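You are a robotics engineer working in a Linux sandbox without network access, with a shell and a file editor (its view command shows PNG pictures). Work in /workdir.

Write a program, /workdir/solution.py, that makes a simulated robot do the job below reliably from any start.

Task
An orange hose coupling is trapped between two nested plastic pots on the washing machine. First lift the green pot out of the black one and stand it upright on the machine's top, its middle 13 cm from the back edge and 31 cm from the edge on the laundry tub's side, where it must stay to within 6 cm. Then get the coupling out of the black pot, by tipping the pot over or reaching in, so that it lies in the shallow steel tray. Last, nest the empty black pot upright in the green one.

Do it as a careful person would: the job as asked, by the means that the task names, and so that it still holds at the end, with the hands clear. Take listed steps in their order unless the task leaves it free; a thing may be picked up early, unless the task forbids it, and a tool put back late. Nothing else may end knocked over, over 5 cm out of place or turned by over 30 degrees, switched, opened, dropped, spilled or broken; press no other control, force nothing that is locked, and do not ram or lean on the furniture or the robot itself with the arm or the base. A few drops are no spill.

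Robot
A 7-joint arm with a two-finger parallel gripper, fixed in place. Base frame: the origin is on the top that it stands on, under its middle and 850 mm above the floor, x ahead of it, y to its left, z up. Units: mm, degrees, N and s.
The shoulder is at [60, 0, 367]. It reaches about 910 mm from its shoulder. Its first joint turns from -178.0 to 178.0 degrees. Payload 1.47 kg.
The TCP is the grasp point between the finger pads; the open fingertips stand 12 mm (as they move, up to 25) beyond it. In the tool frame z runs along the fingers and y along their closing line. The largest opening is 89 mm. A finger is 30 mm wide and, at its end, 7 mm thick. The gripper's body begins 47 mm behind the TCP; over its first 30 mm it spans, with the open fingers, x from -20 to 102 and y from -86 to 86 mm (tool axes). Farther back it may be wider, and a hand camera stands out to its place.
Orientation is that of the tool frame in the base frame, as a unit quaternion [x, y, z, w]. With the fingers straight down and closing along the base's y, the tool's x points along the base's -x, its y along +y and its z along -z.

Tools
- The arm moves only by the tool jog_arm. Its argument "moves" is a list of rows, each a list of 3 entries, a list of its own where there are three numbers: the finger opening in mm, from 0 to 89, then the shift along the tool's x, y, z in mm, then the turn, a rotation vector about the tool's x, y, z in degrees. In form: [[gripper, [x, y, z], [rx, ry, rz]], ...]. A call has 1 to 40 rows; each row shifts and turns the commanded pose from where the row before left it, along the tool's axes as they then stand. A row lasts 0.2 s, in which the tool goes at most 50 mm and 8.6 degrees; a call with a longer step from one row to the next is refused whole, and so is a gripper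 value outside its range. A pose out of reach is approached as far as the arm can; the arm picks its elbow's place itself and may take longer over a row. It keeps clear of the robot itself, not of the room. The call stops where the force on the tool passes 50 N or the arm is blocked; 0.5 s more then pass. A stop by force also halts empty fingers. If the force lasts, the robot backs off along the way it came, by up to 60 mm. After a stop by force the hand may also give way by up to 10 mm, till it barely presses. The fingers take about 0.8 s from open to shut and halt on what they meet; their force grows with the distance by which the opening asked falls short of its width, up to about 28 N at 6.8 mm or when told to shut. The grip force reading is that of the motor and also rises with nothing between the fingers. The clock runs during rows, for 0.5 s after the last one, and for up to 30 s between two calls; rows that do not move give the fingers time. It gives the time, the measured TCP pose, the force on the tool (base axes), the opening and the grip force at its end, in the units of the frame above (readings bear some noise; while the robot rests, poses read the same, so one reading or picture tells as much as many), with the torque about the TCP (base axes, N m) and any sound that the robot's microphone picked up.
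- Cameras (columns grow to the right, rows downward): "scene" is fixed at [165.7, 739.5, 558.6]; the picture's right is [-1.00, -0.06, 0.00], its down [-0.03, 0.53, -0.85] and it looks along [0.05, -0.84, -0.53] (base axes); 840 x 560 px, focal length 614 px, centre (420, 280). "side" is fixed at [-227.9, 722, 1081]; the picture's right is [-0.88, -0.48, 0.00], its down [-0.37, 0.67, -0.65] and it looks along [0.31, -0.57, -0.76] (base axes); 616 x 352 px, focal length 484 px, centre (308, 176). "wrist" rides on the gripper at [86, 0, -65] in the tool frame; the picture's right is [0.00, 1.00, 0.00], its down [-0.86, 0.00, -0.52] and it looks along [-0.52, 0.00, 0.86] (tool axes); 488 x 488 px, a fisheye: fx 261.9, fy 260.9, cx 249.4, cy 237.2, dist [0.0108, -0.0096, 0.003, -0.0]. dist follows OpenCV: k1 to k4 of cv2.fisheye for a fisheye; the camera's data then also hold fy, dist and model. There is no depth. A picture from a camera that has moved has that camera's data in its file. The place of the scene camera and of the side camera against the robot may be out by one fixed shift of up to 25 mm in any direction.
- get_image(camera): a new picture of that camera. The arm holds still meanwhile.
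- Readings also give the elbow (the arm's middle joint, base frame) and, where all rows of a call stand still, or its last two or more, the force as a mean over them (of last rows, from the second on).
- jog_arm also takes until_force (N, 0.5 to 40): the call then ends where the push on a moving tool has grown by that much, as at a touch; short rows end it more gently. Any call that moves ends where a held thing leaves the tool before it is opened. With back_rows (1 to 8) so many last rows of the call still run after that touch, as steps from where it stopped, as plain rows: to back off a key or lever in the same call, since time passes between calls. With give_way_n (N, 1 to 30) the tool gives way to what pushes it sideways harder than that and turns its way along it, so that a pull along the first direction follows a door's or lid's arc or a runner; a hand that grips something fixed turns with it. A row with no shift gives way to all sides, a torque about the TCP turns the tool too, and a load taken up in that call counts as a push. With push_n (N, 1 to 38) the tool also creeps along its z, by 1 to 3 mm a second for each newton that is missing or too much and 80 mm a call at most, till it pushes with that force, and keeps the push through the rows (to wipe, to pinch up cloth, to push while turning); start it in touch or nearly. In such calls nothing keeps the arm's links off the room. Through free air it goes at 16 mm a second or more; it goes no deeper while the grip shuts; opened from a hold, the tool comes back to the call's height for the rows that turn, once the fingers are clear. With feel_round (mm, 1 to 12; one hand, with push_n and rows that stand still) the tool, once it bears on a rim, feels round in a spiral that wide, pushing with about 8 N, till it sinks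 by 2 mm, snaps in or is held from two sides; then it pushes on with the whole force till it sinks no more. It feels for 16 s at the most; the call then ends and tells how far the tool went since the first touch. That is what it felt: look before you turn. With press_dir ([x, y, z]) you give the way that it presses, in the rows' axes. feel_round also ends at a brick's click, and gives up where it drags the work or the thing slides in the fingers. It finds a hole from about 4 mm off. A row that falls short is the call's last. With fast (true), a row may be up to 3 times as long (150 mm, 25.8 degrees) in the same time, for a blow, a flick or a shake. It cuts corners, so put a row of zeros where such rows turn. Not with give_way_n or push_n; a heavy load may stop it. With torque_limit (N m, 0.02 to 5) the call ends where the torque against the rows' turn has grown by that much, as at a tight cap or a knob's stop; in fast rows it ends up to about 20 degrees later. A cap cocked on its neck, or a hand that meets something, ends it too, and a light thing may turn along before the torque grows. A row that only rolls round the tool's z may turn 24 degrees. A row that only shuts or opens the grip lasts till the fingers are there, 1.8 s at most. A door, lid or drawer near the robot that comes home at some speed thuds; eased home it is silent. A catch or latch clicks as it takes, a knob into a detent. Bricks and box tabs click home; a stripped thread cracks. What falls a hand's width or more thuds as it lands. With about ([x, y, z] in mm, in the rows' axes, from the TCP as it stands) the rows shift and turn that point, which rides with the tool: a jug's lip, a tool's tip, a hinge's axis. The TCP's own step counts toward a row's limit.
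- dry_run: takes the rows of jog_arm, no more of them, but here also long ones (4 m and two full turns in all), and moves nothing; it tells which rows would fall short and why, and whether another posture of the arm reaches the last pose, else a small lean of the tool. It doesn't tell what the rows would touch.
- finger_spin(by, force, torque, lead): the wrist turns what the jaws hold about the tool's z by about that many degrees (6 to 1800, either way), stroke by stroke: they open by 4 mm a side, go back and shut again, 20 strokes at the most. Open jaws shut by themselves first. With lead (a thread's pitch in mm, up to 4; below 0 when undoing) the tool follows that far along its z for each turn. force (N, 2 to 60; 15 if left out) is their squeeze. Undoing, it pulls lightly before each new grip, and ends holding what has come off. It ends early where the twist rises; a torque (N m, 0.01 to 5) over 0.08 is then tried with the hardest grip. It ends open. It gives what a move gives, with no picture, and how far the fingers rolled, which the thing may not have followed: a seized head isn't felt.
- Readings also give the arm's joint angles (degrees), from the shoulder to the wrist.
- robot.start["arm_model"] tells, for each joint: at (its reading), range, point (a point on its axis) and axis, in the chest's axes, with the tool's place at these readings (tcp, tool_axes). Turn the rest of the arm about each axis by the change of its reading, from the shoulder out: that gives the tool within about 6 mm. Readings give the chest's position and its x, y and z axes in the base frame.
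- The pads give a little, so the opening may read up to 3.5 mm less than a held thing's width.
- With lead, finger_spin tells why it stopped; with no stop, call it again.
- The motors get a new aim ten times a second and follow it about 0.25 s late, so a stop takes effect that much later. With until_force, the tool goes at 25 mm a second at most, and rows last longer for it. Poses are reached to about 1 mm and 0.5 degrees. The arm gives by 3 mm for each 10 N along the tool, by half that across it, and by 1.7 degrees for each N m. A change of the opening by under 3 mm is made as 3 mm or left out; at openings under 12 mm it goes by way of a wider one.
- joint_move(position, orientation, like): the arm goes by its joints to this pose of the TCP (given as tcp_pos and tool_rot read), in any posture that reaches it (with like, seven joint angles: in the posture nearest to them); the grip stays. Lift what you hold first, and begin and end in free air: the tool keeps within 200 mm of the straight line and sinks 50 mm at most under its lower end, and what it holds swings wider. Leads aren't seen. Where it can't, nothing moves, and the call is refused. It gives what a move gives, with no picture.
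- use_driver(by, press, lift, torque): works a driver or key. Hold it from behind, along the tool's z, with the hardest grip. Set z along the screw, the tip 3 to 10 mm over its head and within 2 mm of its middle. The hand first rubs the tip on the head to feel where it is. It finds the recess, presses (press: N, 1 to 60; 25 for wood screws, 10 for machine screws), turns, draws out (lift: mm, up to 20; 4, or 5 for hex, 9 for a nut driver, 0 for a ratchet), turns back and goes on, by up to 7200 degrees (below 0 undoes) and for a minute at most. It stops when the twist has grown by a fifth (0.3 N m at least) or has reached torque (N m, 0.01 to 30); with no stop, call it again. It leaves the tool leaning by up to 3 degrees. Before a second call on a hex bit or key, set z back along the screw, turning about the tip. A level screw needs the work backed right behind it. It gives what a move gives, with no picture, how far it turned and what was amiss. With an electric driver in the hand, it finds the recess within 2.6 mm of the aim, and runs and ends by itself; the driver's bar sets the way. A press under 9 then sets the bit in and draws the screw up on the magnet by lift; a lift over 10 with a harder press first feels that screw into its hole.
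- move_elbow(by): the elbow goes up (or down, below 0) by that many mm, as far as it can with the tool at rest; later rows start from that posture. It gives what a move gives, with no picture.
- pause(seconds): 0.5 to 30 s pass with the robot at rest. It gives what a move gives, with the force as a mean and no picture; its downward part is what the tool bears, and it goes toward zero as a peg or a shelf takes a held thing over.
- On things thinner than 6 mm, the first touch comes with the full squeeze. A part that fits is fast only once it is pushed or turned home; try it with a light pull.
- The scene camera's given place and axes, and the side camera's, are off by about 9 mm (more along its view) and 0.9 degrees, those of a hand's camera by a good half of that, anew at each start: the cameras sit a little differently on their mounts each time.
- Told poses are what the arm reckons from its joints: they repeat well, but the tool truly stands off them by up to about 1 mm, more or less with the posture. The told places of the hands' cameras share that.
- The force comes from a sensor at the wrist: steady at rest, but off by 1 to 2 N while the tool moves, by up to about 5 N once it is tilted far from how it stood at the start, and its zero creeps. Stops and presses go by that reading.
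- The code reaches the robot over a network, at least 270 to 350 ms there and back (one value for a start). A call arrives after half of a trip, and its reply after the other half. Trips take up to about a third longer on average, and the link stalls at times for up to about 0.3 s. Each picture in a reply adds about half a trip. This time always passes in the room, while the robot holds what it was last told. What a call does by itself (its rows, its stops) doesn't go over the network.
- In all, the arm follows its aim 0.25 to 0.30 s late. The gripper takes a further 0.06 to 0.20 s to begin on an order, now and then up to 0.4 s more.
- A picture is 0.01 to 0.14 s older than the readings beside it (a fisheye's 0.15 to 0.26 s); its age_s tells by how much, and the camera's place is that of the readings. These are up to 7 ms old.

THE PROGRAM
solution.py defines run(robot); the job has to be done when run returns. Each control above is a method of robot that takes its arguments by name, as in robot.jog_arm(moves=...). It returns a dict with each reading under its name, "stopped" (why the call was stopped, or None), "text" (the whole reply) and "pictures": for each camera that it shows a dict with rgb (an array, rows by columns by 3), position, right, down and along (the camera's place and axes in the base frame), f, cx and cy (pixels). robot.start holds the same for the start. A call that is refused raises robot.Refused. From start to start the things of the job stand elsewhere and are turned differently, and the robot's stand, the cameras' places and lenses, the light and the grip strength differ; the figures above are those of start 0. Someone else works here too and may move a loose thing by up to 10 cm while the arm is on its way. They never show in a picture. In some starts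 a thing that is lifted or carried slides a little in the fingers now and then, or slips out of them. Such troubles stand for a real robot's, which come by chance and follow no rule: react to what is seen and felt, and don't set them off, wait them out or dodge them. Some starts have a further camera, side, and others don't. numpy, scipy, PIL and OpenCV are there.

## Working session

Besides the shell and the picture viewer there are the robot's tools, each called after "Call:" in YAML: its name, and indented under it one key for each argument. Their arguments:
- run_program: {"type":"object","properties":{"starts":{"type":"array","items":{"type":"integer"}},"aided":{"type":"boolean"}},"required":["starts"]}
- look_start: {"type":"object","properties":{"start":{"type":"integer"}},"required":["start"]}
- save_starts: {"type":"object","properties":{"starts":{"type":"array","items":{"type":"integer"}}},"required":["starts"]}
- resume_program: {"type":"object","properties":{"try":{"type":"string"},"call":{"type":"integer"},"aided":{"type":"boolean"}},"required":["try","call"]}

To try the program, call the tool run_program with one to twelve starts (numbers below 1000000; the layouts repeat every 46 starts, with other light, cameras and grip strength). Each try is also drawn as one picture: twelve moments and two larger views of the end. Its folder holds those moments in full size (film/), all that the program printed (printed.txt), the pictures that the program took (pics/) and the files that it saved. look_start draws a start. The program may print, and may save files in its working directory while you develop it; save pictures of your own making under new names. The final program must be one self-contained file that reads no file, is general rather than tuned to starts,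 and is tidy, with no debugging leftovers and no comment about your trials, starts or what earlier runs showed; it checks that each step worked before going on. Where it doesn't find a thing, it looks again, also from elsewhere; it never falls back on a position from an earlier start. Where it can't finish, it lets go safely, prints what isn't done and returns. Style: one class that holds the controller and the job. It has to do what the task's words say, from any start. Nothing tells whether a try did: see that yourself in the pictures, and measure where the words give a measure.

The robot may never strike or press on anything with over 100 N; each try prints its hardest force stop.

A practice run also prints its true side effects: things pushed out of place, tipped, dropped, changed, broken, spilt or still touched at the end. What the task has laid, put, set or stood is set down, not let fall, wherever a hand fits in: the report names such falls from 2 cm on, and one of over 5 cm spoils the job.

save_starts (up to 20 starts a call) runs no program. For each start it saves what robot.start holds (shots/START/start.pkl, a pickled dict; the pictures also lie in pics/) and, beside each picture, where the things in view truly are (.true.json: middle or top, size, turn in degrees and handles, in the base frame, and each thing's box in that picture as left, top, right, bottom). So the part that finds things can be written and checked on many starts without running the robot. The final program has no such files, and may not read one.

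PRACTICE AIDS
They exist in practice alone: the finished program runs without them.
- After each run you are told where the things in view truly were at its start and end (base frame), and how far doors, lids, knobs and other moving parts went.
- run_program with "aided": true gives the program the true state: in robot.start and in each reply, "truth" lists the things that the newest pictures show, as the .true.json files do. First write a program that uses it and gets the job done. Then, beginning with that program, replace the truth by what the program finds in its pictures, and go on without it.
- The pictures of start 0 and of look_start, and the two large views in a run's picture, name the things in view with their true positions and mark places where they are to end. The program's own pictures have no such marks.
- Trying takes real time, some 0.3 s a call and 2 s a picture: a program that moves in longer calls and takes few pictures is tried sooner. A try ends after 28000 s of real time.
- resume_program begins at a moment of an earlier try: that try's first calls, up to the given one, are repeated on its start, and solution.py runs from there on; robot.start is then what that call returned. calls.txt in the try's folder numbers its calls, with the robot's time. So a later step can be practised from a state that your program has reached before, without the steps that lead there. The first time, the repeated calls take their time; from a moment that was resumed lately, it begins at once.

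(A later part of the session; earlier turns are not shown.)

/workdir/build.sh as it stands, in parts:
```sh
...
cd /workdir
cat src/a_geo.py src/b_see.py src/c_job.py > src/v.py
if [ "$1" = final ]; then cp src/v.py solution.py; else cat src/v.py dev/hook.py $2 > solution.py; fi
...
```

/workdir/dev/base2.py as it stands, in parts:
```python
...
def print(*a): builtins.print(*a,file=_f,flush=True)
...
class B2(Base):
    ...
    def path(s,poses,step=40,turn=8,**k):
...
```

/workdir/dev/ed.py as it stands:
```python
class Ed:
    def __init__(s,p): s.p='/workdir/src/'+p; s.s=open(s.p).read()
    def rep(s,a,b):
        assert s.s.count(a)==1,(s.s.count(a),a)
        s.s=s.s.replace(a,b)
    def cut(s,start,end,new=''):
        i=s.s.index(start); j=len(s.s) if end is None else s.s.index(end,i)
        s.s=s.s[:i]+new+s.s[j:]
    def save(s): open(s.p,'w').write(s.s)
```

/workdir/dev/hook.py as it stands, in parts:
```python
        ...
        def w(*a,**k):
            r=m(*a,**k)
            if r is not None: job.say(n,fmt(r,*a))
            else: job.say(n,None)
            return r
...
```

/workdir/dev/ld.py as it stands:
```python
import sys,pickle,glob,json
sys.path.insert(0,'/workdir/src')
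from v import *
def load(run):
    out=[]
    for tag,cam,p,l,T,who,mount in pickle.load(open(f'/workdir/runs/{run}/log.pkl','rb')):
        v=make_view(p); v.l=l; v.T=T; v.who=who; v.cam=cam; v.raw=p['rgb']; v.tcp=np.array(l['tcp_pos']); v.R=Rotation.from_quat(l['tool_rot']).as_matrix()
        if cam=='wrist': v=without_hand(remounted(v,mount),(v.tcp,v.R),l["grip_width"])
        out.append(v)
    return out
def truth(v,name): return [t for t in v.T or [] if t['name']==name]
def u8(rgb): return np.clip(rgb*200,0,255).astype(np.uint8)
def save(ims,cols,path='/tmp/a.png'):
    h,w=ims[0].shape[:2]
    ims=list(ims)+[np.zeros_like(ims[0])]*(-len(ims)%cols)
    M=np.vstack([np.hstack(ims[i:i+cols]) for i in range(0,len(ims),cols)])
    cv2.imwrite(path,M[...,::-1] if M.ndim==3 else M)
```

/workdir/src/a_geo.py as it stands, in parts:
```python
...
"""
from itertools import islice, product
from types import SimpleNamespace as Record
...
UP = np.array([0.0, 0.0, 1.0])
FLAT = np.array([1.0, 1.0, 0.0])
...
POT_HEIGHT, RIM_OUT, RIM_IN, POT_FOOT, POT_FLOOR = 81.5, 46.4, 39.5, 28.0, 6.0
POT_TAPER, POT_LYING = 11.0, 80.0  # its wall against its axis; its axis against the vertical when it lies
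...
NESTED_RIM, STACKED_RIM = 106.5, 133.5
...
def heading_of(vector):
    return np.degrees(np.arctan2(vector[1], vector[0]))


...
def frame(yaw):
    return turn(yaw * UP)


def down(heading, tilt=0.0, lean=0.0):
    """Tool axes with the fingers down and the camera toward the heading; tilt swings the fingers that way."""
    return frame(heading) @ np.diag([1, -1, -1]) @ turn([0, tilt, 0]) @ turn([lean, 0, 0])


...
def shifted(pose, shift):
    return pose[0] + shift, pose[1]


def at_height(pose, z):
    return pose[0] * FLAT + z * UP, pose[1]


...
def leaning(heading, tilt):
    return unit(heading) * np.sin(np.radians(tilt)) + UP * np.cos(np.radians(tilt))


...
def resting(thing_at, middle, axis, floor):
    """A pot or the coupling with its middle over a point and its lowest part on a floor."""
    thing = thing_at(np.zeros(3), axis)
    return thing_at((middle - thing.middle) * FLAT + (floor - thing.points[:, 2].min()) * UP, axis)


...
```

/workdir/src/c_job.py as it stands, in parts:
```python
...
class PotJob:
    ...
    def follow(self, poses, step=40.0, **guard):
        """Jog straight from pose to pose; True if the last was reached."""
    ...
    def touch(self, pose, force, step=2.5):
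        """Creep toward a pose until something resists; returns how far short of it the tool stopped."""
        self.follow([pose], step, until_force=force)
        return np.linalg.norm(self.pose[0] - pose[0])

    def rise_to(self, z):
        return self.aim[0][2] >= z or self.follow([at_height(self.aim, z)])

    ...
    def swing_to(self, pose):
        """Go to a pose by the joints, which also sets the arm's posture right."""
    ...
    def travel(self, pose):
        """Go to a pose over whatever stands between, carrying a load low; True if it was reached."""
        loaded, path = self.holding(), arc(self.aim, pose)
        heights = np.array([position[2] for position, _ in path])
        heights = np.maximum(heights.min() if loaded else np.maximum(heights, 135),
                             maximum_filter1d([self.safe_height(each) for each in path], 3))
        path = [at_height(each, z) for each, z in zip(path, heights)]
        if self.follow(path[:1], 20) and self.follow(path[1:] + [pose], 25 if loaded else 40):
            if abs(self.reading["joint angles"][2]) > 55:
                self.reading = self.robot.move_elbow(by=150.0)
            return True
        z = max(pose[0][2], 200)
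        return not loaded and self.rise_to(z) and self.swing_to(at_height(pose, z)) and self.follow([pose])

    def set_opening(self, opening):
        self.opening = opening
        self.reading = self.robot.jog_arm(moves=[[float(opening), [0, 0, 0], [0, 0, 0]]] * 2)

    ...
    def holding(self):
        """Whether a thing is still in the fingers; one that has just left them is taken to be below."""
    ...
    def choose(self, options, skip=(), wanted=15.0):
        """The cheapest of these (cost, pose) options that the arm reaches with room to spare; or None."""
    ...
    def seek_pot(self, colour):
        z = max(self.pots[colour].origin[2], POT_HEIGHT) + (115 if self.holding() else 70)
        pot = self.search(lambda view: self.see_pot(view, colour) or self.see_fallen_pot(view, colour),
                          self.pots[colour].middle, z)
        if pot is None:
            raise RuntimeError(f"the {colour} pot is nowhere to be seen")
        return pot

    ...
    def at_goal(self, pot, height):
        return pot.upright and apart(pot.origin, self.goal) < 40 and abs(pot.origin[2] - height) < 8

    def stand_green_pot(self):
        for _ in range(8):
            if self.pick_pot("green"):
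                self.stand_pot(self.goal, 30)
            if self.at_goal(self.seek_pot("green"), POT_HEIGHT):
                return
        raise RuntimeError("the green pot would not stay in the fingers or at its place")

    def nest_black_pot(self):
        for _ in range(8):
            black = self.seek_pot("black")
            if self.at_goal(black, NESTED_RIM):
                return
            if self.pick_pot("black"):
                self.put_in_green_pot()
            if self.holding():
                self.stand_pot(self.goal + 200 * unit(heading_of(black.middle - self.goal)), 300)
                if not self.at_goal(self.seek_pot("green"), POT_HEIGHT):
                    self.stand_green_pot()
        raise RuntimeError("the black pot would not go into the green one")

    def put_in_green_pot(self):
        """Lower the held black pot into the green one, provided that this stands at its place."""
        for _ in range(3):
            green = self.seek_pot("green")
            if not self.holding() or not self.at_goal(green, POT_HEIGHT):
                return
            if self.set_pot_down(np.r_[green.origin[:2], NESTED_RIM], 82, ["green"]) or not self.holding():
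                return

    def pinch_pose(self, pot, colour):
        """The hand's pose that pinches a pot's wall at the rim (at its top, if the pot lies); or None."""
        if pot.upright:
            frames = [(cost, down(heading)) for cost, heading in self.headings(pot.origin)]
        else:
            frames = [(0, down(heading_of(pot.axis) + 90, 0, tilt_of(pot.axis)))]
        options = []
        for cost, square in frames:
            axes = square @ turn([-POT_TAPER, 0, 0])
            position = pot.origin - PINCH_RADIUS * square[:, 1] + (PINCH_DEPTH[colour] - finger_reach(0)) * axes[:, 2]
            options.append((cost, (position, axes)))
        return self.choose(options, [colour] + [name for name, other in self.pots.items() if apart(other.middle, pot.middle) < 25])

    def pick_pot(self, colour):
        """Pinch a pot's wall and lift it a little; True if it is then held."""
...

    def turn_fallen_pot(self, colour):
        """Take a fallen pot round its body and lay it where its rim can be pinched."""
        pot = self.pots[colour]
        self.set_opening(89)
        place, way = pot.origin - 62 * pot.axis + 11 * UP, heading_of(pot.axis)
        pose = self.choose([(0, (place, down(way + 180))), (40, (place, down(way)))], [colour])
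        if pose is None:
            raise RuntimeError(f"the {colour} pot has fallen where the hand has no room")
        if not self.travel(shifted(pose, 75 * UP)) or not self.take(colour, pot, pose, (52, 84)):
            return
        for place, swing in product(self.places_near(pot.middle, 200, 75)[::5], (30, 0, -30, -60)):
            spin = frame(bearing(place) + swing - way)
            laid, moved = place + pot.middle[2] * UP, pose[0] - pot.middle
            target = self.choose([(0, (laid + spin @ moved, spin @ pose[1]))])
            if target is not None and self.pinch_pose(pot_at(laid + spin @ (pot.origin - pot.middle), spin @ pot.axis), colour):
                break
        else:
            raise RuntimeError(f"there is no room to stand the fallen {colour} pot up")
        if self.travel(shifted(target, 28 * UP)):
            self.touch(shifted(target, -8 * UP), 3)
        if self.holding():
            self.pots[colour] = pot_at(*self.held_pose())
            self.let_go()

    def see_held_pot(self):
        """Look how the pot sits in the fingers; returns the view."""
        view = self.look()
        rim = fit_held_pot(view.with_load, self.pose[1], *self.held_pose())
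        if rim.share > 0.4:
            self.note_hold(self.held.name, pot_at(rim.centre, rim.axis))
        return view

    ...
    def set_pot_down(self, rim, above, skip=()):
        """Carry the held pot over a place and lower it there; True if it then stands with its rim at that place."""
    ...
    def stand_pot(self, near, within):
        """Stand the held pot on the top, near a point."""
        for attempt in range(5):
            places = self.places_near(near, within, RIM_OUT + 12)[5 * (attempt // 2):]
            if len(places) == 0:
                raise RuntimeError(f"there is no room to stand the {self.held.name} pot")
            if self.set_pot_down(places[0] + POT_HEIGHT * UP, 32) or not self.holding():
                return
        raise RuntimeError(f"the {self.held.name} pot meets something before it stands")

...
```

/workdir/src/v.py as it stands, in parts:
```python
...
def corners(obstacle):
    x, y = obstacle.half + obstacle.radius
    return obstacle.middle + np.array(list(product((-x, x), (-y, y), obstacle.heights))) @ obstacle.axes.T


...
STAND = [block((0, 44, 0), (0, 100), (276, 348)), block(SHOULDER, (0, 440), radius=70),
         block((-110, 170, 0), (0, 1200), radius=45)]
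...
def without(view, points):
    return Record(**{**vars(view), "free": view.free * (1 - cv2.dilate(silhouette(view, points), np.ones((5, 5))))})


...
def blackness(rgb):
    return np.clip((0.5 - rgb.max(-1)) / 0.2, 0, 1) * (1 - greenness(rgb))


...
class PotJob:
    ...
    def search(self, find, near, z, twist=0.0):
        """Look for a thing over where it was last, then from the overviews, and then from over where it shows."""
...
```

```bash
cd /workdir && for s in 3 4 10; do echo == $s; awk '/topple/{f=1} f' runs/012_start$s/out.txt | cut -c1-190; done
```

```text
== 3
166 jog set_opening<pick_pot<topple<DEV [274,135,150] F[1,-1,0] w36.9 [20,-22,16,172,12,29,84] 
167 jog travel<pick_pot<topple<DEV [274,135,150] F[1,-1,0] w36.9 [20,-22,16,172,12,29,84] 
173 jog travel<pick_pot<topple<DEV [150,277,135] F[0,0,0] w36.9 [46,-8,33,163,-13,28,28] 
PIC14 pick_pot<topple<DEV [(plas,[307,-71,41],0),(hose,[320,72,20],82),(part,[328,100,11],0),(plas,[199,243,41],0)]
  # see_pot black [197.6,243.2,81.4]
175 jog travel<pick_pot<topple<DEV [150,277,135] F[0,0,0] w36.9 [45,-8,33,163,-13,28,28] 
176 jog travel<pick_pot<topple<DEV [152,269,140] F[1,0,0] w36.9 [47,-11,32,164,-10,29,26] 
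PIC15 pick_pot<topple<DEV [(plas,[307,-71,41],0),(hose,[320,72,20],82),(part,[328,100,11],0),(plas,[199,243,41],0)]
  # see_pot black [197.6,243.4,81.2]
182 jog touch<take<pick_pot<topple [161,264,86] F[1,0,0] w36.9 [38,6,30,162,-44,20,50] 
184 jog set_opening<take<pick_pot<topple [161,264,86] F[1,0,0] w9.2 [38,6,30,162,-44,20,50] 
185 jog take<pick_pot<topple<DEV [161,264,102] F[1,-1,0] w9.2 [38,0,33,163,-32,21,41] 
  # topple black [240. 207.   0.] 25.426850067508543 55
187 jog travel<topple<DEV [161,264,142] F[0,-1,0] w9.2 [45,-12,31,165,-9,29,24] 
191 jog travel<topple<DEV [255,212,174] F[1,0,0] w9.2 [49,-25,-1,173,-13,22,-56] 
194 jog topple<DEV [255,212,104] F[1,0,0] w9.2 [49,36,-11,118,16,83,-89] 
196 jog set_opening<release<topple<DEV [255,212,104] F[1,0,-1] w59.6 [49,36,-11,118,16,83,-89] 
199 jog release<topple<DEV [307,237,174] F[1,0,-1] w59.6 [47,34,-11,104,14,97,-86] 
200 jog rise_to<topple<DEV [307,237,201] F[1,0,-1] w59.6 [46,31,-11,104,13,100,-86] 
201 jog travel<DEV [307,237,201] F[1,0,0] w59.6 [46,31,-11,104,13,100,-86] 
204 jog travel<DEV [204,202,412] F[0,0,0] w59.6 [42,-47,8,141,6,86,-7] 
PIC16 DEV [(plas,[307,-71,41],0),(hose,[320,72,20],82),(part,[328,100,11],0),(plas,[270,210,36],80)]
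206 jog travel<DEV [204,202,412] F[0,-1,0] w59.6 [42,-47,8,141,6,86,-7] 
209 jog travel<DEV [301,61,411] F[1,-1,0] w59.6 [23,-46,-6,140,-4,86,4] 
PIC17 DEV [(plas,[307,-71,41],0),(hose,[320,72,20],82),(part,[328,100,11],0),(plas,[270,210,36],80)]
211 jog travel<look_down_on<search<seek_pot [301,62,411] F[1,-1,0] w59.6 [23,-46,-6,141,-4,86,4] 
214 jog travel<look_down_on<search<seek_pot [161,221,153] F[0,0,0] w59.6 [39,-28,35,173,29,34,57] 
PIC18 look_down_on<search<seek_pot<nest_black_pot [(plas,[307,-71,41],0),(hose,[320,72,20],82),(part,[328,100,11],0),(plas,[270,210,36],80)]
  # see_pot None
  # see_fallen_pot black [267.3,209.1,41.0] 28
218 jog travel<look_down_on<search<seek_pot [161,221,153] F[0,0,0] w59.6 [39,-28,35,173,29,34,57] 
220 jog travel<look_down_on<search<seek_pot [187,207,153] F[0,-1,0] w59.6 [36,-27,29,173,24,33,42] 
PIC19 look_down_on<search<seek_pot<nest_black_pot [(plas,[307,-71,41],0),(hose,[320,72,20],82),(part,[328,100,11],0),(plas,[270,210,36],80)]
  # see_pot None
  # see_fallen_pot None
223 jog travel<search<seek_pot<nest_black_pot [187,207,153] F[0,-1,0] w59.6 [36,-27,29,173,24,33,42] 
226 jog travel<search<seek_pot<nest_black_pot [204,202,411] F[1,-1,0] w59.6 [45,-47,6,141,4,86,-6] 
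PIC20 search<seek_pot<nest_black_pot<DEV [(plas,[307,-71,41],0),(hose,[320,72,20],82),(part,[328,100,11],0),(plas,[270,210,36],80)]
  # see_pot None
  # see_fallen_pot black [271.5,208.4,41.0] 30
230 jog travel<look_down_on<search<seek_pot [204,202,411] F[1,-1,0] w59.6 [45,-47,6,141,4,86,-6] 
233 jog travel<look_down_on<search<seek_pot [271,126,152] F[0,0,0] w59.6 [44,-24,-17,173,-14,31,-50] 
PIC21 look_down_on<search<seek_pot<nest_black_pot [(plas,[307,-71,41],0),(hose,[320,72,20],82),(part,[328,100,11],0),(plas,[270,210,36],80)]
  # see_pot None
  # see_fallen_pot black [270.3,208.6,41.0] 28
236 jog set_opening<pick_pot<nest_black_pot<DEV [271,126,152] F[0,0,0] w35.6 [44,-24,-17,173,-14,31,-50] 
237 jog travel<pick_pot<nest_black_pot<DEV [271,126,152] F[0,0,0] w35.6 [44,-24,-17,173,-14,31,-50] 
240 jog travel<pick_pot<nest_black_pot<DEV [348,249,112] F[1,0,-1] w35.6 [45,63,-14,73,16,115,-92] 
244 jog touch<take<pick_pot<nest_black_pot [303,225,92] F[1,0,-1] w35.6 [49,57,-15,90,16,105,-93] 
246 jog set_opening<take<pick_pot<nest_black_pot [303,224,92] F[1,0,-1] w3.6 [49,57,-15,90,16,105,-93] 
248 jog take<pick_pot<nest_black_pot<DEV [303,224,107] F[1,0,-1] w3.6 [49,55,-15,91,16,106,-93] 
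249 jog travel<look_down_on<search<seek_pot [302,224,125] F[1,0,-1] w3.6 [49,52,-15,92,16,107,-93] 
258 jog travel<look_down_on<search<seek_pot [296,20,207] F[1,0,0] w3.6 [-6,-46,12,176,16,45,51] 
260 jog travel<look_down_on<search<seek_pot [287,5,198] F[1,-1,0] w3.6 [-11,-42,16,174,14,48,67] 
PIC22 look_down_on<search<seek_pot<put_in_green_pot [(plas,[307,-71,41],0),(hose,[320,72,20],82),(part,[328,100,11],0),(plas,[254,-5,143],11)]
  # see_pot green [306.1,-72.0,81.3]
262 jog travel<set_pot_down<put_in_green_pot<nest_black_pot [287,5,200] F[1,0,0] w3.6 [-11,-42,16,174,14,48,67] 
266 jog travel<set_pot_down<put_in_green_pot<nest_black_pot [316,-31,194] F[1,0,0] w3.6 [-9,-28,11,167,-8,44,23] 
PIC23 see_held_pot<set_pot_down<put_in_green_pot<nest_black_pot [(plas,[307,-71,41],0),(hose,[320,72,20],82),(part,[328,100,11],0),(plas,[306,-73,146],3)]
270 jog set_pot_down<put_in_green_pot<nest_black_pot<DEV [320,-31,197] F[1,0,0] w3.6 [-9,-26,11,165,-8,46,22] 
278 jog touch<set_pot_down<put_in_green_pot<nest_black_pot [321,-30,122] F[1,0,0] w3.6 [-15,-8,14,167,-19,27,32] stopped in row 32: the force on the tool changed by as much 
280 jog set_opening<release<set_pot_down<put_in_green_pot [321,-30,122] F[1,0,0] w30.0 [-15,-8,14,167,-19,27,32] 
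281 jog release<set_pot_down<put_in_green_pot<nest_black_pot [326,-19,182] F[1,-1,0] w30.0 [-9,-22,12,164,-8,42,25] 
282 jog travel<look_down_on<search<seek_pot [326,-19,181] F[1,-1,0] w30.0 [-9,-22,12,164,-8,42,25] 
286 jog travel<look_down_on<search<seek_pot [287,5,177] F[1,-1,0] w30.0 [-10,-37,16,175,14,41,68] 
PIC24 look_down_on<search<seek_pot<nest_black_pot [(plas,[309,-72,41],0),(hose,[320,72,20],82),(part,[328,100,11],0),(plas,[309,-72,73],0)]
  # see_pot black [308.1,-72.6,114.4]
289 jog travel<look_down_on<search<seek_coupling [287,5,177] F[1,-1,0] w30.0 [-10,-36,16,175,14,41,68] 
291 jog travel<look_down_on<search<seek_coupling [260,126,150] F[1,0,0] w30.0 [13,-27,26,174,22,32,62] 
PIC25 look_down_on<search<seek_coupling<lay_coupling [(plas,[309,-72,41],0),(hose,[320,72,20],82),(part,[328,100,11],0),(plas,[309,-72,73],0)]
  # see_pot None
  # see_coupling tray [318.8,72.9,16.6] up=False 0.6
298 jog travel<finish<DEV [260,126,150] F[0,-1,0] w30.0 [13,-27,26,174,22,32,62] 
303 jog travel<finish<DEV [204,203,411] F[1,-1,0] w30.0 [42,-47,8,141,6,86,-7] 
  # mount [0.5,-1.4,-12.2,-0.3,-0.2,0.4] top ('[212.0,40.0,0.0]', -135.0) cpu 58
== 4
156 jog set_opening<pick_pot<topple<DEV [326,22,150] F[0,0,0] w36.0 [34,-20,-35,169,-24,30,17] 
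157 jog travel<pick_pot<topple<DEV [326,22,150] F[0,0,0] w36.0 [34,-20,-35,169,-24,30,17] 
160 jog travel<pick_pot<topple<DEV [255,246,138] F[0,0,0] w36.0 [60,-4,-5,158,-22,31,33] 
PIC14 pick_pot<topple<DEV [(plas,[313,-139,41],0),(hose,[424,30,19],94),(part,[419,62,11],0),(plas,[291,204,41],0)]
  # see_pot black [291.6,205.4,81.8]
166 jog touch<take<pick_pot<topple [262,237,84] F[0,0,0] w36.0 [58,9,-7,157,-32,19,40] 
167 jog set_opening<take<pick_pot<topple [262,237,84] F[0,0,0] w3.6 [58,8,-7,157,-32,19,40] 
169 jog take<pick_pot<topple<DEV [262,237,99] F[0,0,0] w3.6 [58,5,-6,158,-29,22,37] 
  # topple black [277. 106.   0.] 8.034698073670883 55
170 jog travel<topple<DEV [261,237,107] F[0,0,0] w3.6 [58,3,-6,158,-27,24,36] 
173 jog travel<topple<DEV [292,108,172] F[0,0,0] w3.6 [49,-37,-34,177,-45,32,-41] 
177 jog topple<DEV [292,108,103] F[0,0,0] w3.6 [61,43,-44,122,30,88,-107] 
179 jog set_opening<release<topple<DEV [292,108,103] F[0,0,0] w60.0 [61,43,-44,122,30,87,-107] 
181 jog release<topple<DEV [350,116,173] F[0,0,0] w60.0 [58,41,-47,110,25,100,-104] 
182 jog rise_to<topple<DEV [350,116,200] F[0,0,0] w60.0 [58,37,-48,110,22,103,-103] 
183 jog travel<DEV [350,116,200] F[0,0,0] w60.0 [58,37,-48,110,22,103,-103] 
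186 jog travel<DEV [250,165,410] F[0,0,0] w60.0 [58,-47,-11,140,-8,86,10] 
PIC15 DEV [(plas,[313,-139,41],0),(hose,[424,30,19],94),(part,[419,62,11],0),(plas,[295,113,36],80)]
188 jog travel<DEV [250,164,410] F[0,0,0] w60.0 [58,-46,-11,140,-8,86,10] 
190 jog travel<DEV [309,4,411] F[0,0,0] w60.0 [36,-51,-22,140,-17,89,22] 
PIC16 DEV [(plas,[313,-139,41],0),(hose,[424,30,19],94),(part,[419,62,11],0),(plas,[295,113,36],80)]
192 jog travel<look_down_on<search<seek_pot [309,4,411] F[0,0,0] w60.0 [36,-51,-22,140,-17,89,22] 
196 jog travel<look_down_on<search<seek_pot [224,166,151] F[0,0,0] w60.0 [41,-26,6,176,5,31,91] 
PIC17 look_down_on<search<seek_pot<nest_black_pot [(plas,[313,-139,41],0),(hose,[424,30,19],94),(part,[419,62,11],0),(plas,[295,113,36],80)]
  # see_pot None
  # see_fallen_pot black [298.7,110.4,41.0] 1
200 jog set_opening<pick_pot<nest_black_pot<DEV [225,166,151] F[0,0,0] w36.0 [41,-26,6,176,5,31,91] 
201 jog travel<pick_pot<nest_black_pot<DEV [225,166,151] F[0,0,0] w36.0 [41,-26,6,176,5,31,91] 
206 jog travel<pick_pot<nest_black_pot<DEV [340,136,149] F[0,1,0] w36.0 [122,-42,-118,132,-3,66,-41] stopped in row 20: the arm was blocked (forearm on something
208 jog rise_to<travel<pick_pot<nest_black_pot [338,137,165] F[0,0,0] w36.0 [120,-41,-115,133,-1,68,-41] stopped in row 2: the arm was blocked (forearm on something 
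209 jog travel<look_down_on<search<seek_pot [339,137,165] F[0,0,0] w36.0 [120,-41,-115,133,-1,68,-40] 
210 jog travel<look_down_on<search<seek_pot [335,135,163] F[0,1,0] w36.0 [120,-40,-114,133,-2,68,-41] stopped in row 2: the arm was blocked; the commanded pose is
211 jog rise_to<travel<look_down_on<search [323,141,173] F[0,0,0] w36.0 [118,-40,-112,134,-1,69,-41] stopped in row 1: the arm was blocked (forearm on something 
PIC18 look_down_on<search<seek_pot<nest_black_pot [(plas,[313,-139,41],0),(hose,[424,30,19],94),(part,[419,62,11],0),(plas,[295,113,36],80)]
  # see_pot None
  # see_fallen_pot black [300.3,111.7,41.0] 11
215 jog set_opening<pick_pot<nest_black_pot<DEV [323,141,173] F[0,0,0] w36.0 [118,-40,-112,134,-1,69,-41] 
216 jog travel<pick_pot<nest_black_pot<DEV [323,141,173] F[0,0,0] w36.0 [118,-40,-112,134,-1,69,-41] 
218 jog travel<pick_pot<nest_black_pot<DEV [322,138,165] F[2,1,0] w36.0 [125,-40,-118,131,0,72,-44] stopped in row 3: the arm was blocked (forearm on something 
220 jog rise_to<travel<pick_pot<nest_black_pot [319,141,168] F[0,0,0] w36.0 [124,-40,-118,132,1,72,-44] stopped in row 1: the arm was blocked (forearm on something 
221 jog travel<look_down_on<search<seek_pot [319,141,168] F[0,0,0] w36.0 [124,-40,-118,132,1,72,-44] 
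222 jog travel<look_down_on<search<seek_pot [316,139,166] F[0,0,0] w36.0 [124,-40,-117,132,0,72,-45] stopped in row 2: the arm was blocked; the commanded pose is
223 jog rise_to<travel<look_down_on<search [310,141,171] F[0,0,0] w36.0 [123,-39,-116,133,1,72,-45] stopped in row 1: the arm was blocked (forearm on something 
PIC19 look_down_on<search<seek_pot<nest_black_pot [(plas,[313,-139,41],0),(hose,[424,30,19],94),(part,[419,62,11],0),(plas,[295,113,36],80)]
  # see_pot None
  # see_fallen_pot black [300.4,112.4,41.0] 10
226 jog set_opening<pick_pot<nest_black_pot<DEV [310,141,171] F[0,0,0] w36.0 [123,-39,-116,133,1,72,-45] 
228 jog travel<pick_pot<nest_black_pot<DEV [310,141,171] F[0,0,0] w36.0 [123,-39,-116,133,1,72,-45] 
229 jog travel<pick_pot<nest_black_pot<DEV [315,138,165] F[0,0,0] w36.0 [128,-43,-119,129,-3,76,-45] stopped in row 3: the arm was blocked (forearm on something 
231 jog rise_to<travel<pick_pot<nest_black_pot [307,144,170] F[0,0,1] w36.0 [127,-43,-118,130,-2,76,-45] stopped in row 1: the arm was blocked (forearm on something 
232 jog travel<look_down_on<search<seek_pot [307,144,170] F[0,0,0] w36.0 [126,-43,-118,130,-2,76,-45] 
234 jog travel<look_down_on<search<seek_pot [306,135,169] F[0,0,1] w36.0 [125,-40,-116,132,-4,74,-46] stopped in row 3: the arm was blocked; the commanded pose is
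235 jog rise_to<travel<look_down_on<search [300,138,174] F[0,0,0] w36.0 [124,-39,-115,133,-3,75,-46] stopped in row 1: the arm was blocked; the commanded pose is
PIC20 look_down_on<search<seek_pot<nest_black_pot [(plas,[313,-139,41],0),(hose,[424,30,19],94),(part,[419,62,11],0),(plas,[295,113,36],80)]
  # see_pot None
  # see_fallen_pot black [299.6,113.6,41.0] 11
238 jog set_opening<pick_pot<nest_black_pot<DEV [300,138,174] F[0,0,0] w36.0 [124,-40,-114,133,-3,75,-46] 
239 jog travel<pick_pot<nest_black_pot<DEV [300,138,174] F[0,0,0] w36.0 [124,-40,-114,133,-3,75,-46] 
240 jog travel<pick_pot<nest_black_pot<DEV [311,137,165] F[0,0,0] w36.0 [131,-45,-119,126,-6,80,-46] stopped in row 3: the arm was blocked (forearm on something 
242 jog rise_to<travel<pick_pot<nest_black_pot [303,142,175] F[0,0,1] w36.0 [129,-44,-117,128,-5,80,-45] stopped in row 1: the arm was blocked (forearm on something 
244 jog travel<look_down_on<search<seek_pot [303,142,175] F[0,0,0] w36.0 [129,-44,-116,128,-5,80,-45] 
245 jog travel<look_down_on<search<seek_pot [302,133,173] F[0,0,0] w36.0 [126,-40,-114,131,-7,78,-46] stopped in row 3: the arm was blocked; the commanded pose is
246 jog rise_to<travel<look_down_on<search [293,137,182] F[0,0,0] w36.0 [125,-40,-112,132,-6,79,-46] stopped in row 1: the arm was blocked (forearm on something 
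PIC21 look_down_on<search<seek_pot<nest_black_pot [(plas,[313,-139,41],0),(hose,[424,30,19],94),(part,[419,62,11],0),(plas,[295,113,36],80)]
  # see_pot None
  # see_fallen_pot black [299.5,113.0,41.0] 7
249 jog set_opening<pick_pot<nest_black_pot<DEV [293,137,182] F[0,0,0] w36.0 [125,-40,-112,132,-6,79,-46] 
250 jog travel<pick_pot<nest_black_pot<DEV [293,137,182] F[0,0,1] w36.0 [125,-40,-112,132,-6,79,-46] 
253 jog travel<pick_pot<nest_black_pot<DEV [308,131,168] F[0,0,0] w36.0 [137,-42,-123,124,-6,84,-51] stopped in row 3: the arm was blocked (forearm on something 
254 jog rise_to<travel<pick_pot<nest_black_pot [305,131,176] F[0,0,1] w36.0 [136,-41,-122,124,-6,85,-51] stopped in row 1: the arm was blocked (forearm on something 
255 jog travel<look_down_on<search<seek_pot [305,131,176] F[0,0,1] w36.0 [136,-41,-122,124,-5,85,-51] 
256 jog travel<look_down_on<search<seek_pot [301,130,175] F[0,0,0] w36.0 [135,-40,-121,126,-6,84,-51] stopped in row 2: the arm was blocked (forearm on something 
258 jog rise_to<travel<look_down_on<search [295,132,180] F[0,0,1] w36.0 [135,-40,-120,126,-5,85,-51] stopped in row 1: the arm was blocked (forearm on something 
PIC22 look_down_on<search<seek_pot<nest_black_pot [(plas,[313,-139,41],0),(hose,[424,30,19],94),(part,[419,62,11],0),(plas,[295,113,36],80)]
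  # see_pot None
  # see_fallen_pot black [299.6,115.0,41.0] 9
261 jog set_opening<pick_pot<nest_black_pot<DEV [295,132,180] F[0,0,0] w36.0 [135,-40,-120,126,-5,85,-51] 
262 jog travel<pick_pot<nest_black_pot<DEV [295,132,180] F[0,0,1] w36.0 [135,-40,-120,126,-5,85,-51] 
264 jog travel<pick_pot<nest_black_pot<DEV [387,130,110] F[0,0,0] w36.0 [163,-70,-134,83,-20,112,-58] 
265 mov travel<pick_pot<nest_black_pot<DEV [387,129,110] F[0,0,1] w36.0 [172,-63,-147,84,-12,109,-67] 
269 jog touch<take<pick_pot<nest_black_pot [336,121,91] F[0,0,1] w36.0 [157,-68,-133,97,-22,103,-56] 
271 jog set_opening<take<pick_pot<nest_black_pot [337,121,91] F[0,0,1] w3.6 [157,-68,-133,97,-22,103,-56] 
272 jog take<pick_pot<nest_black_pot<DEV [336,121,105] F[0,0,1] w3.6 [156,-66,-132,98,-21,104,-56] 
274 jog travel<look_down_on<search<seek_pot [336,121,133] F[0,0,0] w3.6 [155,-62,-130,100,-19,106,-56] 
275 jog travel<look_down_on<search<seek_pot [340,73,133] F[0,0,1] w3.6 [138,-53,-127,114,-18,92,-55] stopped in row 6: the arm was blocked; the commanded pose is
PIC23 look_down_on<search<seek_pot<put_in_green_pot [(plas,[313,-139,41],0),(hose,[424,30,19],94),(part,[419,62,11],0),(plas,[306,75,75],70)]
  # see_pot None
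  # see_fallen_pot None
277 jog travel<search<seek_pot<put_in_green_pot [339,73,134] F[0,0,0] w3.6 [138,-53,-127,114,-18,92,-55] 
278 jog travel<search<seek_pot<put_in_green_pot [332,79,132] F[0,0,0] w3.6 [137,-52,-127,116,-18,90,-54] stopped in row 2: the arm was blocked (forearm on something 
PIC24 search<seek_pot<put_in_green_pot<nest_black_pot [(plas,[313,-139,41],0),(hose,[424,30,19],94),(part,[419,62,11],0),(plas,[299,81,73],70)]
  # see_pot None
  # see_fallen_pot None
280 jog travel<search<seek_pot<put_in_green_pot [330,79,133] F[0,0,0] w3.6 [137,-52,-126,116,-18,90,-54] 
281 jog travel<search<seek_pot<put_in_green_pot [326,81,132] F[0,0,0] w3.6 [136,-52,-126,117,-17,89,-54] stopped in row 2: the arm was blocked; the commanded pose is
PIC25 search<seek_pot<put_in_green_pot<nest_black_pot [(plas,[313,-139,41],0),(hose,[424,30,19],94),(part,[419,62,11],0),(plas,[292,84,73],70)]
  # see_pot None
  # see_fallen_pot None
  # mount [-5.4,-2.5,-2.3,0.2,0.2,0.5] top ('[216.0,-28.0,0.0]', -135.0) cpu 50
== 10
156 jog set_opening<pick_pot<topple<DEV [293,86,149] F[0,0,0] w36.8 [24,-22,-4,173,-3,29,60] 
157 jog travel<pick_pot<topple<DEV [293,86,149] F[0,0,0] w36.8 [24,-22,-4,173,-3,29,60] 
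161 jog travel<pick_pot<topple<DEV [202,249,140] F[0,0,0] w36.8 [50,-9,16,163,-17,30,31] 
PIC14 pick_pot<topple<DEV [(plas,[343,-105,41],0),(hose,[376,41,19],95),(part,[370,72,11],0),(plas,[243,214,41],0)]
  # see_pot black [242.4,213.8,81.6]
167 jog touch<take<pick_pot<topple [210,242,87] F[0,0,0] w36.8 [44,5,14,162,-40,19,47] 
168 jog set_opening<take<pick_pot<topple [210,242,87] F[0,0,0] w5.8 [44,5,14,162,-40,19,47] 
170 jog take<pick_pot<topple<DEV [210,242,102] F[0,1,0] w5.8 [44,0,16,163,-32,21,41] 
  # topple black [258. 156.   0.] 103.59015012998707 -75
171 jog travel<topple<DEV [210,242,108] F[0,0,0] w5.8 [45,-1,16,163,-29,22,38] 
174 jog travel<topple<DEV [245,204,100] F[0,1,0] w5.8 [39,1,11,162,-22,25,57] 
177 jog topple<DEV [245,203,40] F[-2,-6,40] w5.8 [63,54,9,112,-36,88,88] 
178 jog set_opening<release<topple<DEV [248,200,45] F[3,-1,9] w25.0 [62,51,10,115,-36,86,87] stopped in row 1: the force on the tool passed its limit at 
180 jog release<topple<DEV [230,267,93] F[1,1,0] w60.5 [67,51,12,103,-31,99,84] 
182 jog rise_to<topple<DEV [230,267,201] F[1,1,-1] w60.5 [66,36,13,108,-30,108,79] 
183 jog travel<DEV [230,267,202] F[1,1,-1] w60.5 [66,36,13,107,-30,108,79] 
186 jog travel<DEV [220,194,412] F[0,0,0] w60.5 [63,-46,-8,140,-6,86,7] 
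PIC15 DEV [(plas,[343,-105,41],0),(hose,[376,41,19],95),(part,[370,72,11],0),(plas,[257,168,36],80)]
188 jog travel<DEV [220,194,412] F[0,0,0] w60.5 [63,-46,-8,140,-6,86,7] 
191 jog travel<DEV [307,48,412] F[0,0,0] w60.5 [43,-49,-20,139,-16,89,19] 
PIC16 DEV [(plas,[343,-105,41],0),(hose,[376,41,19],95),(part,[370,72,11],0),(plas,[257,168,36],80)]
193 jog travel<look_down_on<search<seek_pot [307,48,412] F[0,0,0] w60.5 [43,-49,-20,139,-16,89,19] 
196 jog travel<look_down_on<search<seek_pot [194,202,153] F[0,0,1] w60.5 [49,-24,10,174,8,31,88] 
PIC17 look_down_on<search<seek_pot<nest_black_pot [(plas,[343,-105,41],0),(part,[370,72,11],0),(plas,[257,168,36],80)]
  # see_pot None
  # see_fallen_pot black [257.1,167.0,41.0] 107
200 jog set_opening<pick_pot<nest_black_pot<DEV [194,203,153] F[0,0,1] w36.5 [49,-24,10,174,8,31,88] 
202 jog set_opening<turn_fallen_pot<pick_pot<nest_black_pot [194,203,153] F[0,0,1] w89.0 [49,-24,10,174,8,31,88] 
203 jog travel<turn_fallen_pot<pick_pot<nest_black_pot [194,203,153] F[0,0,1] w89.0 [49,-24,10,174,8,31,88] 
205 jog travel<turn_fallen_pot<pick_pot<nest_black_pot [264,146,125] F[0,0,0] w89.0 [29,-14,8,173,5,22,105] 
209 jog touch<take<turn_fallen_pot<pick_pot [264,145,51] F[-1,0,0] w89.0 [34,12,-2,170,-12,-2,116] 
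212 jog set_opening<take<turn_fallen_pot<pick_pot [264,146,53] F[-2,0,9] w57.3 [33,11,-1,170,-12,-1,116] 
214 jog take<turn_fallen_pot<pick_pot<nest_black_pot [264,145,66] F[0,0,0] w51.2 [28,6,4,171,-10,3,115] 
215 jog travel<turn_fallen_pot<pick_pot<nest_black_pot [263,145,78] F[0,0,0] w49.6 [24,2,11,172,-3,6,111] 
222 jog travel<turn_fallen_pot<pick_pot<nest_black_pot [248,189,79] F[0,0,0] w49.6 [-7,6,44,168,-28,9,-97] 
226 jog touch<turn_fallen_pot<pick_pot<nest_black_pot [247,189,55] F[0,0,0] w49.6 [11,14,20,163,-55,6,-76] stopped in row 12: the force on the tool changed by as much 
227 jog touch<let_go<turn_fallen_pot<pick_pot [247,189,55] F[0,0,0] w49.6 [11,14,20,163,-55,6,-76] stopped in row 2: the force on the tool changed by as much a
228 jog set_opening<release<let_go<turn_fallen_pot [248,189,55] F[0,0,0] w65.6 [11,14,20,163,-55,6,-76] 
230 jog release<let_go<turn_fallen_pot<pick_pot [247,189,104] F[0,0,0] w65.6 [-9,-8,61,169,24,17,-133] 
232 jog rise_to<let_go<turn_fallen_pot<pick_pot [248,190,201] F[0,0,0] w65.6 [7,-37,43,165,33,49,-141] 
233 jog travel<look_down_on<search<seek_pot [248,189,200] F[0,0,0] w65.6 [7,-37,43,165,33,49,-141] 
236 jog travel<look_down_on<search<seek_pot [285,104,152] F[0,0,0] w65.6 [-14,-30,50,171,40,37,-104] 
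PIC18 look_down_on<search<seek_pot<nest_black_pot [(plas,[343,-105,41],0),(hose,[376,41,19],95),(part,[370,72,11],0),(plas,[269,181,36],80)]
  # see_pot None
  # see_fallen_pot None
239 jog travel<search<seek_pot<nest_black_pot [285,104,152] F[0,0,0] w65.6 [-14,-30,50,171,40,37,-104] 
242 jog travel<search<seek_pot<nest_black_pot [218,195,411] F[0,0,0] w65.6 [0,-57,30,139,25,94,-31] 
PIC19 search<seek_pot<nest_black_pot<DEV [(plas,[343,-105,41],0),(hose,[376,41,19],95),(part,[370,72,11],0),(plas,[269,181,36],80)]
  # see_pot None
  # see_fallen_pot None
246 jog travel<search<seek_pot<nest_black_pot [218,195,410] F[0,0,0] w65.6 [0,-57,30,139,25,94,-31] 
248 jog travel<search<seek_pot<nest_black_pot [306,48,410] F[0,0,0] w65.6 [-17,-49,18,140,13,87,-16] 
PIC20 search<seek_pot<nest_black_pot<DEV [(plas,[343,-105,41],0),(hose,[376,41,19],95),(part,[370,72,11],0),(plas,[269,181,36],80)]
  # see_pot None
  # see_fallen_pot None
  # mount [-0.5,1.1,4.4,-0.2,-1.3,1.5] top ('[248.0,8.0,0.0]', -136.0) cpu 46
```

```bash
cd /workdir && cat > dev/t_fall2.py <<'EOF'
import sys,time; sys.path.insert(0,'dev')
from ld import *
ims=[];ms=[]
for run,i in [('012_start10',17),('012_start10',18),('012_start10',19),('012_start3',19)]:
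    v=load(run)[i]; ims.append(u8(v.rgb)); w=without(v,corners(STAND[0]))
    ms.append(np.uint8(255*blackness(cv2.GaussianBlur(v.rgb,(0,0),1))*(0.3+0.7*w.free))[...,None].repeat(3,2))
save(ims+ms,4)
EOF
python dev/t_fall2.py; python - <<'EOF'
import glob,re
for f in sorted(glob.glob('/workdir/runs/01[012]_*/out.txt')):
    J=[]; last=None
    for l in open(f):
        m=re.search(r'w[\d.]+ \[([-\d,]+)\]',l)
        if m and 'leave_start' not in l: J.append([int(x) for x in m.group(1).split(',')])
        if l.startswith('PIC'): last=l
    print(f.split('/')[-2],max(abs(j[2]) for j in J),re.findall(r'plas,\[[-\d]+,[-\d]+,(\d+)\],(\d+)',last))
EOF
```

```text
010_start0 43 [('41', '0'), ('41', '0')]
010_start12 45 [('41', '0'), ('66', '1')]
010_start15 38 [('41', '0'), ('66', '1')]
011_start0 38 [('41', '0'), ('66', '0')]
011_start1 38 [('41', '0'), ('66', '1')]
011_start10 37 [('41', '0'), ('66', '1')]
011_start11 33 [('41', '0'), ('66', '1')]
011_start2 43 [('41', '0'), ('66', '1')]
011_start3 41 [('41', '0'), ('66', '1')]
011_start4 33 [('41', '0'), ('66', '0')]
011_start5 44 [('41', '0'), ('66', '1')]
011_start6 39 [('41', '0'), ('67', '0')]
011_start7 40 [('36', '80'), ('41', '0')]
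011_start8 46 [('41', '0'), ('68', '0')]
011_start9 39 [('41', '0'), ('41', '0')]
012_start0 43 [('41', '0'), ('41', '0')]
012_start10 61 [('41', '0'), ('36', '80')]
012_start3 40 [('41', '0'), ('73', '0')]
012_start4 147 [('41', '0'), ('73', '70')]
```

View /tmp/a.png

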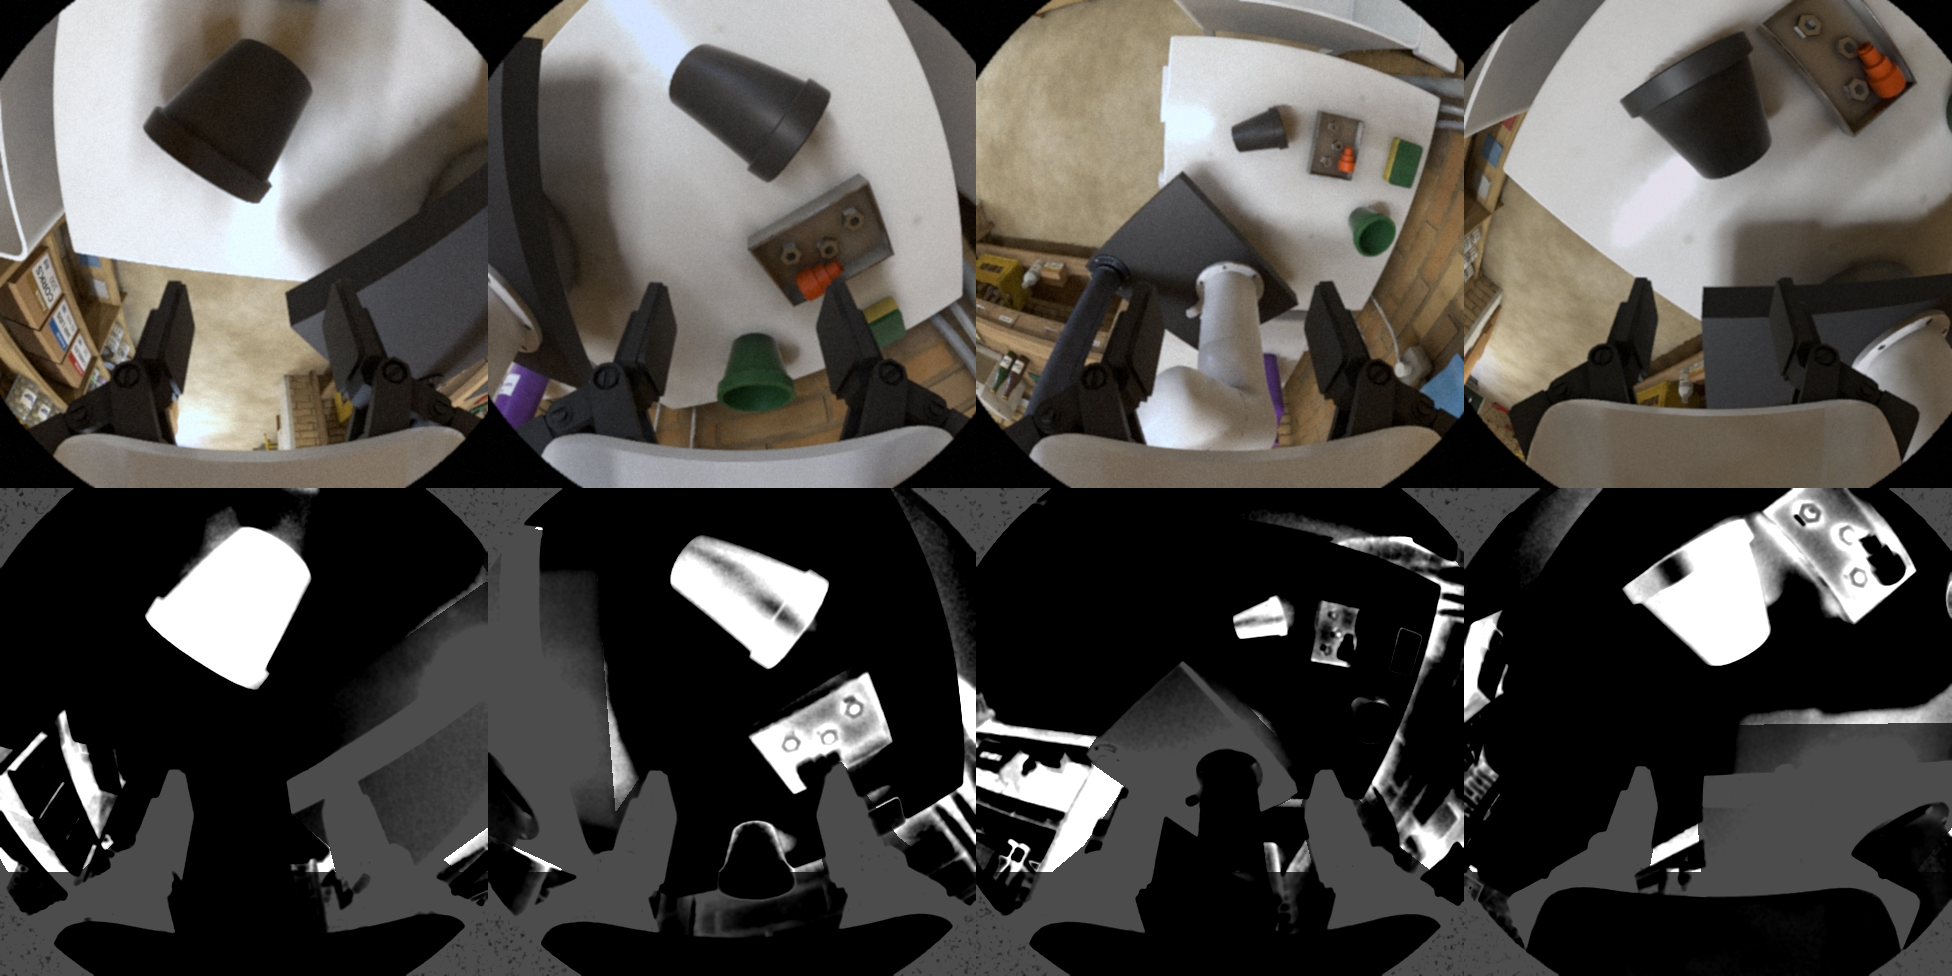

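```bash
cd /workdir && python - <<'EOF'
import sys,glob; sys.path.insert(0,'dev')
from ld import *
for r in sorted(glob.glob('runs/01[012]_*')):
    V=load(r[5:])
    for v in V[::-1]:
        P=truth(v,'plastic pot')
        if len(P)==2:
            print(r,[(p['centre'][2],p['yaw']) for p in P],(P[1]['yaw']-P[0]['yaw'])%30); break
EOF
```

```text
runs/010_start0 [(41.0, 136.0), (41.0, -141.0)] 23.0
runs/010_start12 [(41.0, 159.0), (66.0, 159.0)] 0.0
runs/010_start15 [(41.0, 107.0), (66.0, 107.0)] 0.0
runs/011_start0 [(41.0, 138.0), (66.0, 138.0)] 0.0
runs/011_start1 [(41.0, 139.0), (66.0, 139.0)] 0.0
runs/011_start10 [(41.0, 157.0), (66.0, 156.0)] 29.0
runs/011_start11 [(41.0, 154.0), (66.0, 154.0)] 0.0
runs/011_start2 [(41.0, 141.0), (66.0, 141.0)] 0.0
runs/011_start3 [(41.0, 147.0), (66.0, 147.0)] 0.0
runs/011_start4 [(41.0, 154.0), (66.0, 154.0)] 0.0
runs/011_start5 [(41.0, 132.0), (66.0, 132.0)] 0.0
runs/011_start6 [(41.0, 157.0), (67.0, 154.0)] 27.0
runs/011_start7 [(36.0, 173.0), (41.0, -135.0)] 22.0
runs/011_start8 [(41.0, 145.0), (68.0, 139.0)] 24.0
runs/011_start9 [(41.0, 154.0), (41.0, -135.0)] 11.0
runs/012_start0 [(41.0, 137.0), (41.0, -135.0)] 28.0
runs/012_start10 [(41.0, 157.0), (36.0, 70.0)] 3.0
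runs/012_start3 [(41.0, 150.0), (73.0, 163.0)] 13.0
runs/012_start4 [(41.0, 155.0), (73.0, -96.0)] 19.0
```

```bash
cd /workdir && python - <<'EOF'
import sys; sys.path.insert(0,'dev')
from ed import Ed
e=Ed('c_job.py')
e.cut('''        if self.follow(path[:1], 20) and self.follow(path[1:] + [pose]''','''    def set_opening''','''        path.append(pose)
        for leg in np.array_split(np.arange(len(path)), len(path) // 11 + 1):
            if not self.follow([path[i] for i in leg], 25 if loaded else 40) or abs(self.reading["joint angles"][2]) > 65:
                z = max(pose[0][2], 200)  # the arm is stuck or its elbow strays to the side
                return loaded == self.holding() and self.rise_to(z) and self.swing_to(at_height(pose, z)) and self.follow([pose])
        return True

''')
e.rep('''abs(pot.origin[2] - height) < 8''','''-8 < pot.origin[2] - height < 13''')
e.cut('''    def stand_green_pot''','''    def pinch_pose''','''    def stand_green_pot(self):
        for _ in range(8):
            set_down = self.pick_pot("green") and self.stand_pot(self.goal, 30)
            if self.at_goal(self.seek_pot("green"), POT_HEIGHT) and set_down:
                return
        raise RuntimeError("the green pot would not stay in the fingers or at its place")

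    def nest_black_pot(self):
        source = self.seek_pot("black").middle
        for _ in range(8):
            set_down = self.pick_pot("black") and self.put_in_green_pot()
            if self.holding():
                self.stand_pot(source, 300)
                if not self.at_goal(self.seek_pot("green"), POT_HEIGHT):
                    self.stand_green_pot()
            if self.at_goal(self.seek_pot("black"), NESTED_RIM) and set_down:
                return
        raise RuntimeError("the black pot would not go into the green one")

    def put_in_green_pot(self):
        """Lower the held black pot into the green one, provided that this stands at its place; True if it went in."""
        for _ in range(3):
            green = self.seek_pot("green")
            if not self.holding() or not self.at_goal(green, POT_HEIGHT):
                break
            if self.set_pot_down(np.r_[green.origin[:2], NESTED_RIM], 82, ["green"]):
                return True
            if not self.holding():
                break
        return False

''')
e.cut('''    def turn_fallen_pot''','''    def see_held_pot''','''    def turn_fallen_pot(self, colour):
        """Straddle a fallen pot without squeezing it, and turn it on the spot till its rim can be pinched."""
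        pot = self.pots[colour]
        place, way = pot.middle * FLAT + 42 * UP, heading_of(pot.axis)
        self.set_opening(89)
        for swing in sorted(range(-180, 180, 15), key=abs):
            turned = [resting(pot_at, place, leaning(way + swing + slack, POT_LYING), 0.0) for slack in (-15, 0, 15)]
            if all(self.pinch_pose(each, colour) for each in turned):
                break
        else:
            raise RuntimeError(f"the {colour} pot has fallen where the hand has no room")
        pose = self.choose([(0, (place, down(way + 180))), (40, (place, down(way)))], [colour])
        if pose is not None and self.travel(shifted(pose, 75 * UP)) and self.touch(pose, 4, 4) < 7:
            self.set_opening(78)
            path = [(place, frame(part) @ pose[1]) for part in np.linspace(0, swing, 25)[1:]]
            self.follow(list(takewhile(lambda each: self.choose([(0, each)], [colour]), path)), until_force=6)
            self.set_opening(89)
        self.rise_to(130)

''')
e.rep('''        """Stand the held pot on the top, near a point."""''','''        """Stand the held pot on the top, near a point; False if it left the fingers before."""''')
e.rep('''            if self.set_pot_down(places[0] + POT_HEIGHT * UP, 32) or not self.holding():
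                return
''','''            set_down = self.set_pot_down(places[0] + POT_HEIGHT * UP, 32)
            if not self.holding():
                return set_down
''')
e.save()
e=Ed('a_geo.py'); e.rep("import islice, product","import islice, product, takewhile"); e.save()
EOF
./build.sh
```

```text
1247 solution.py
```

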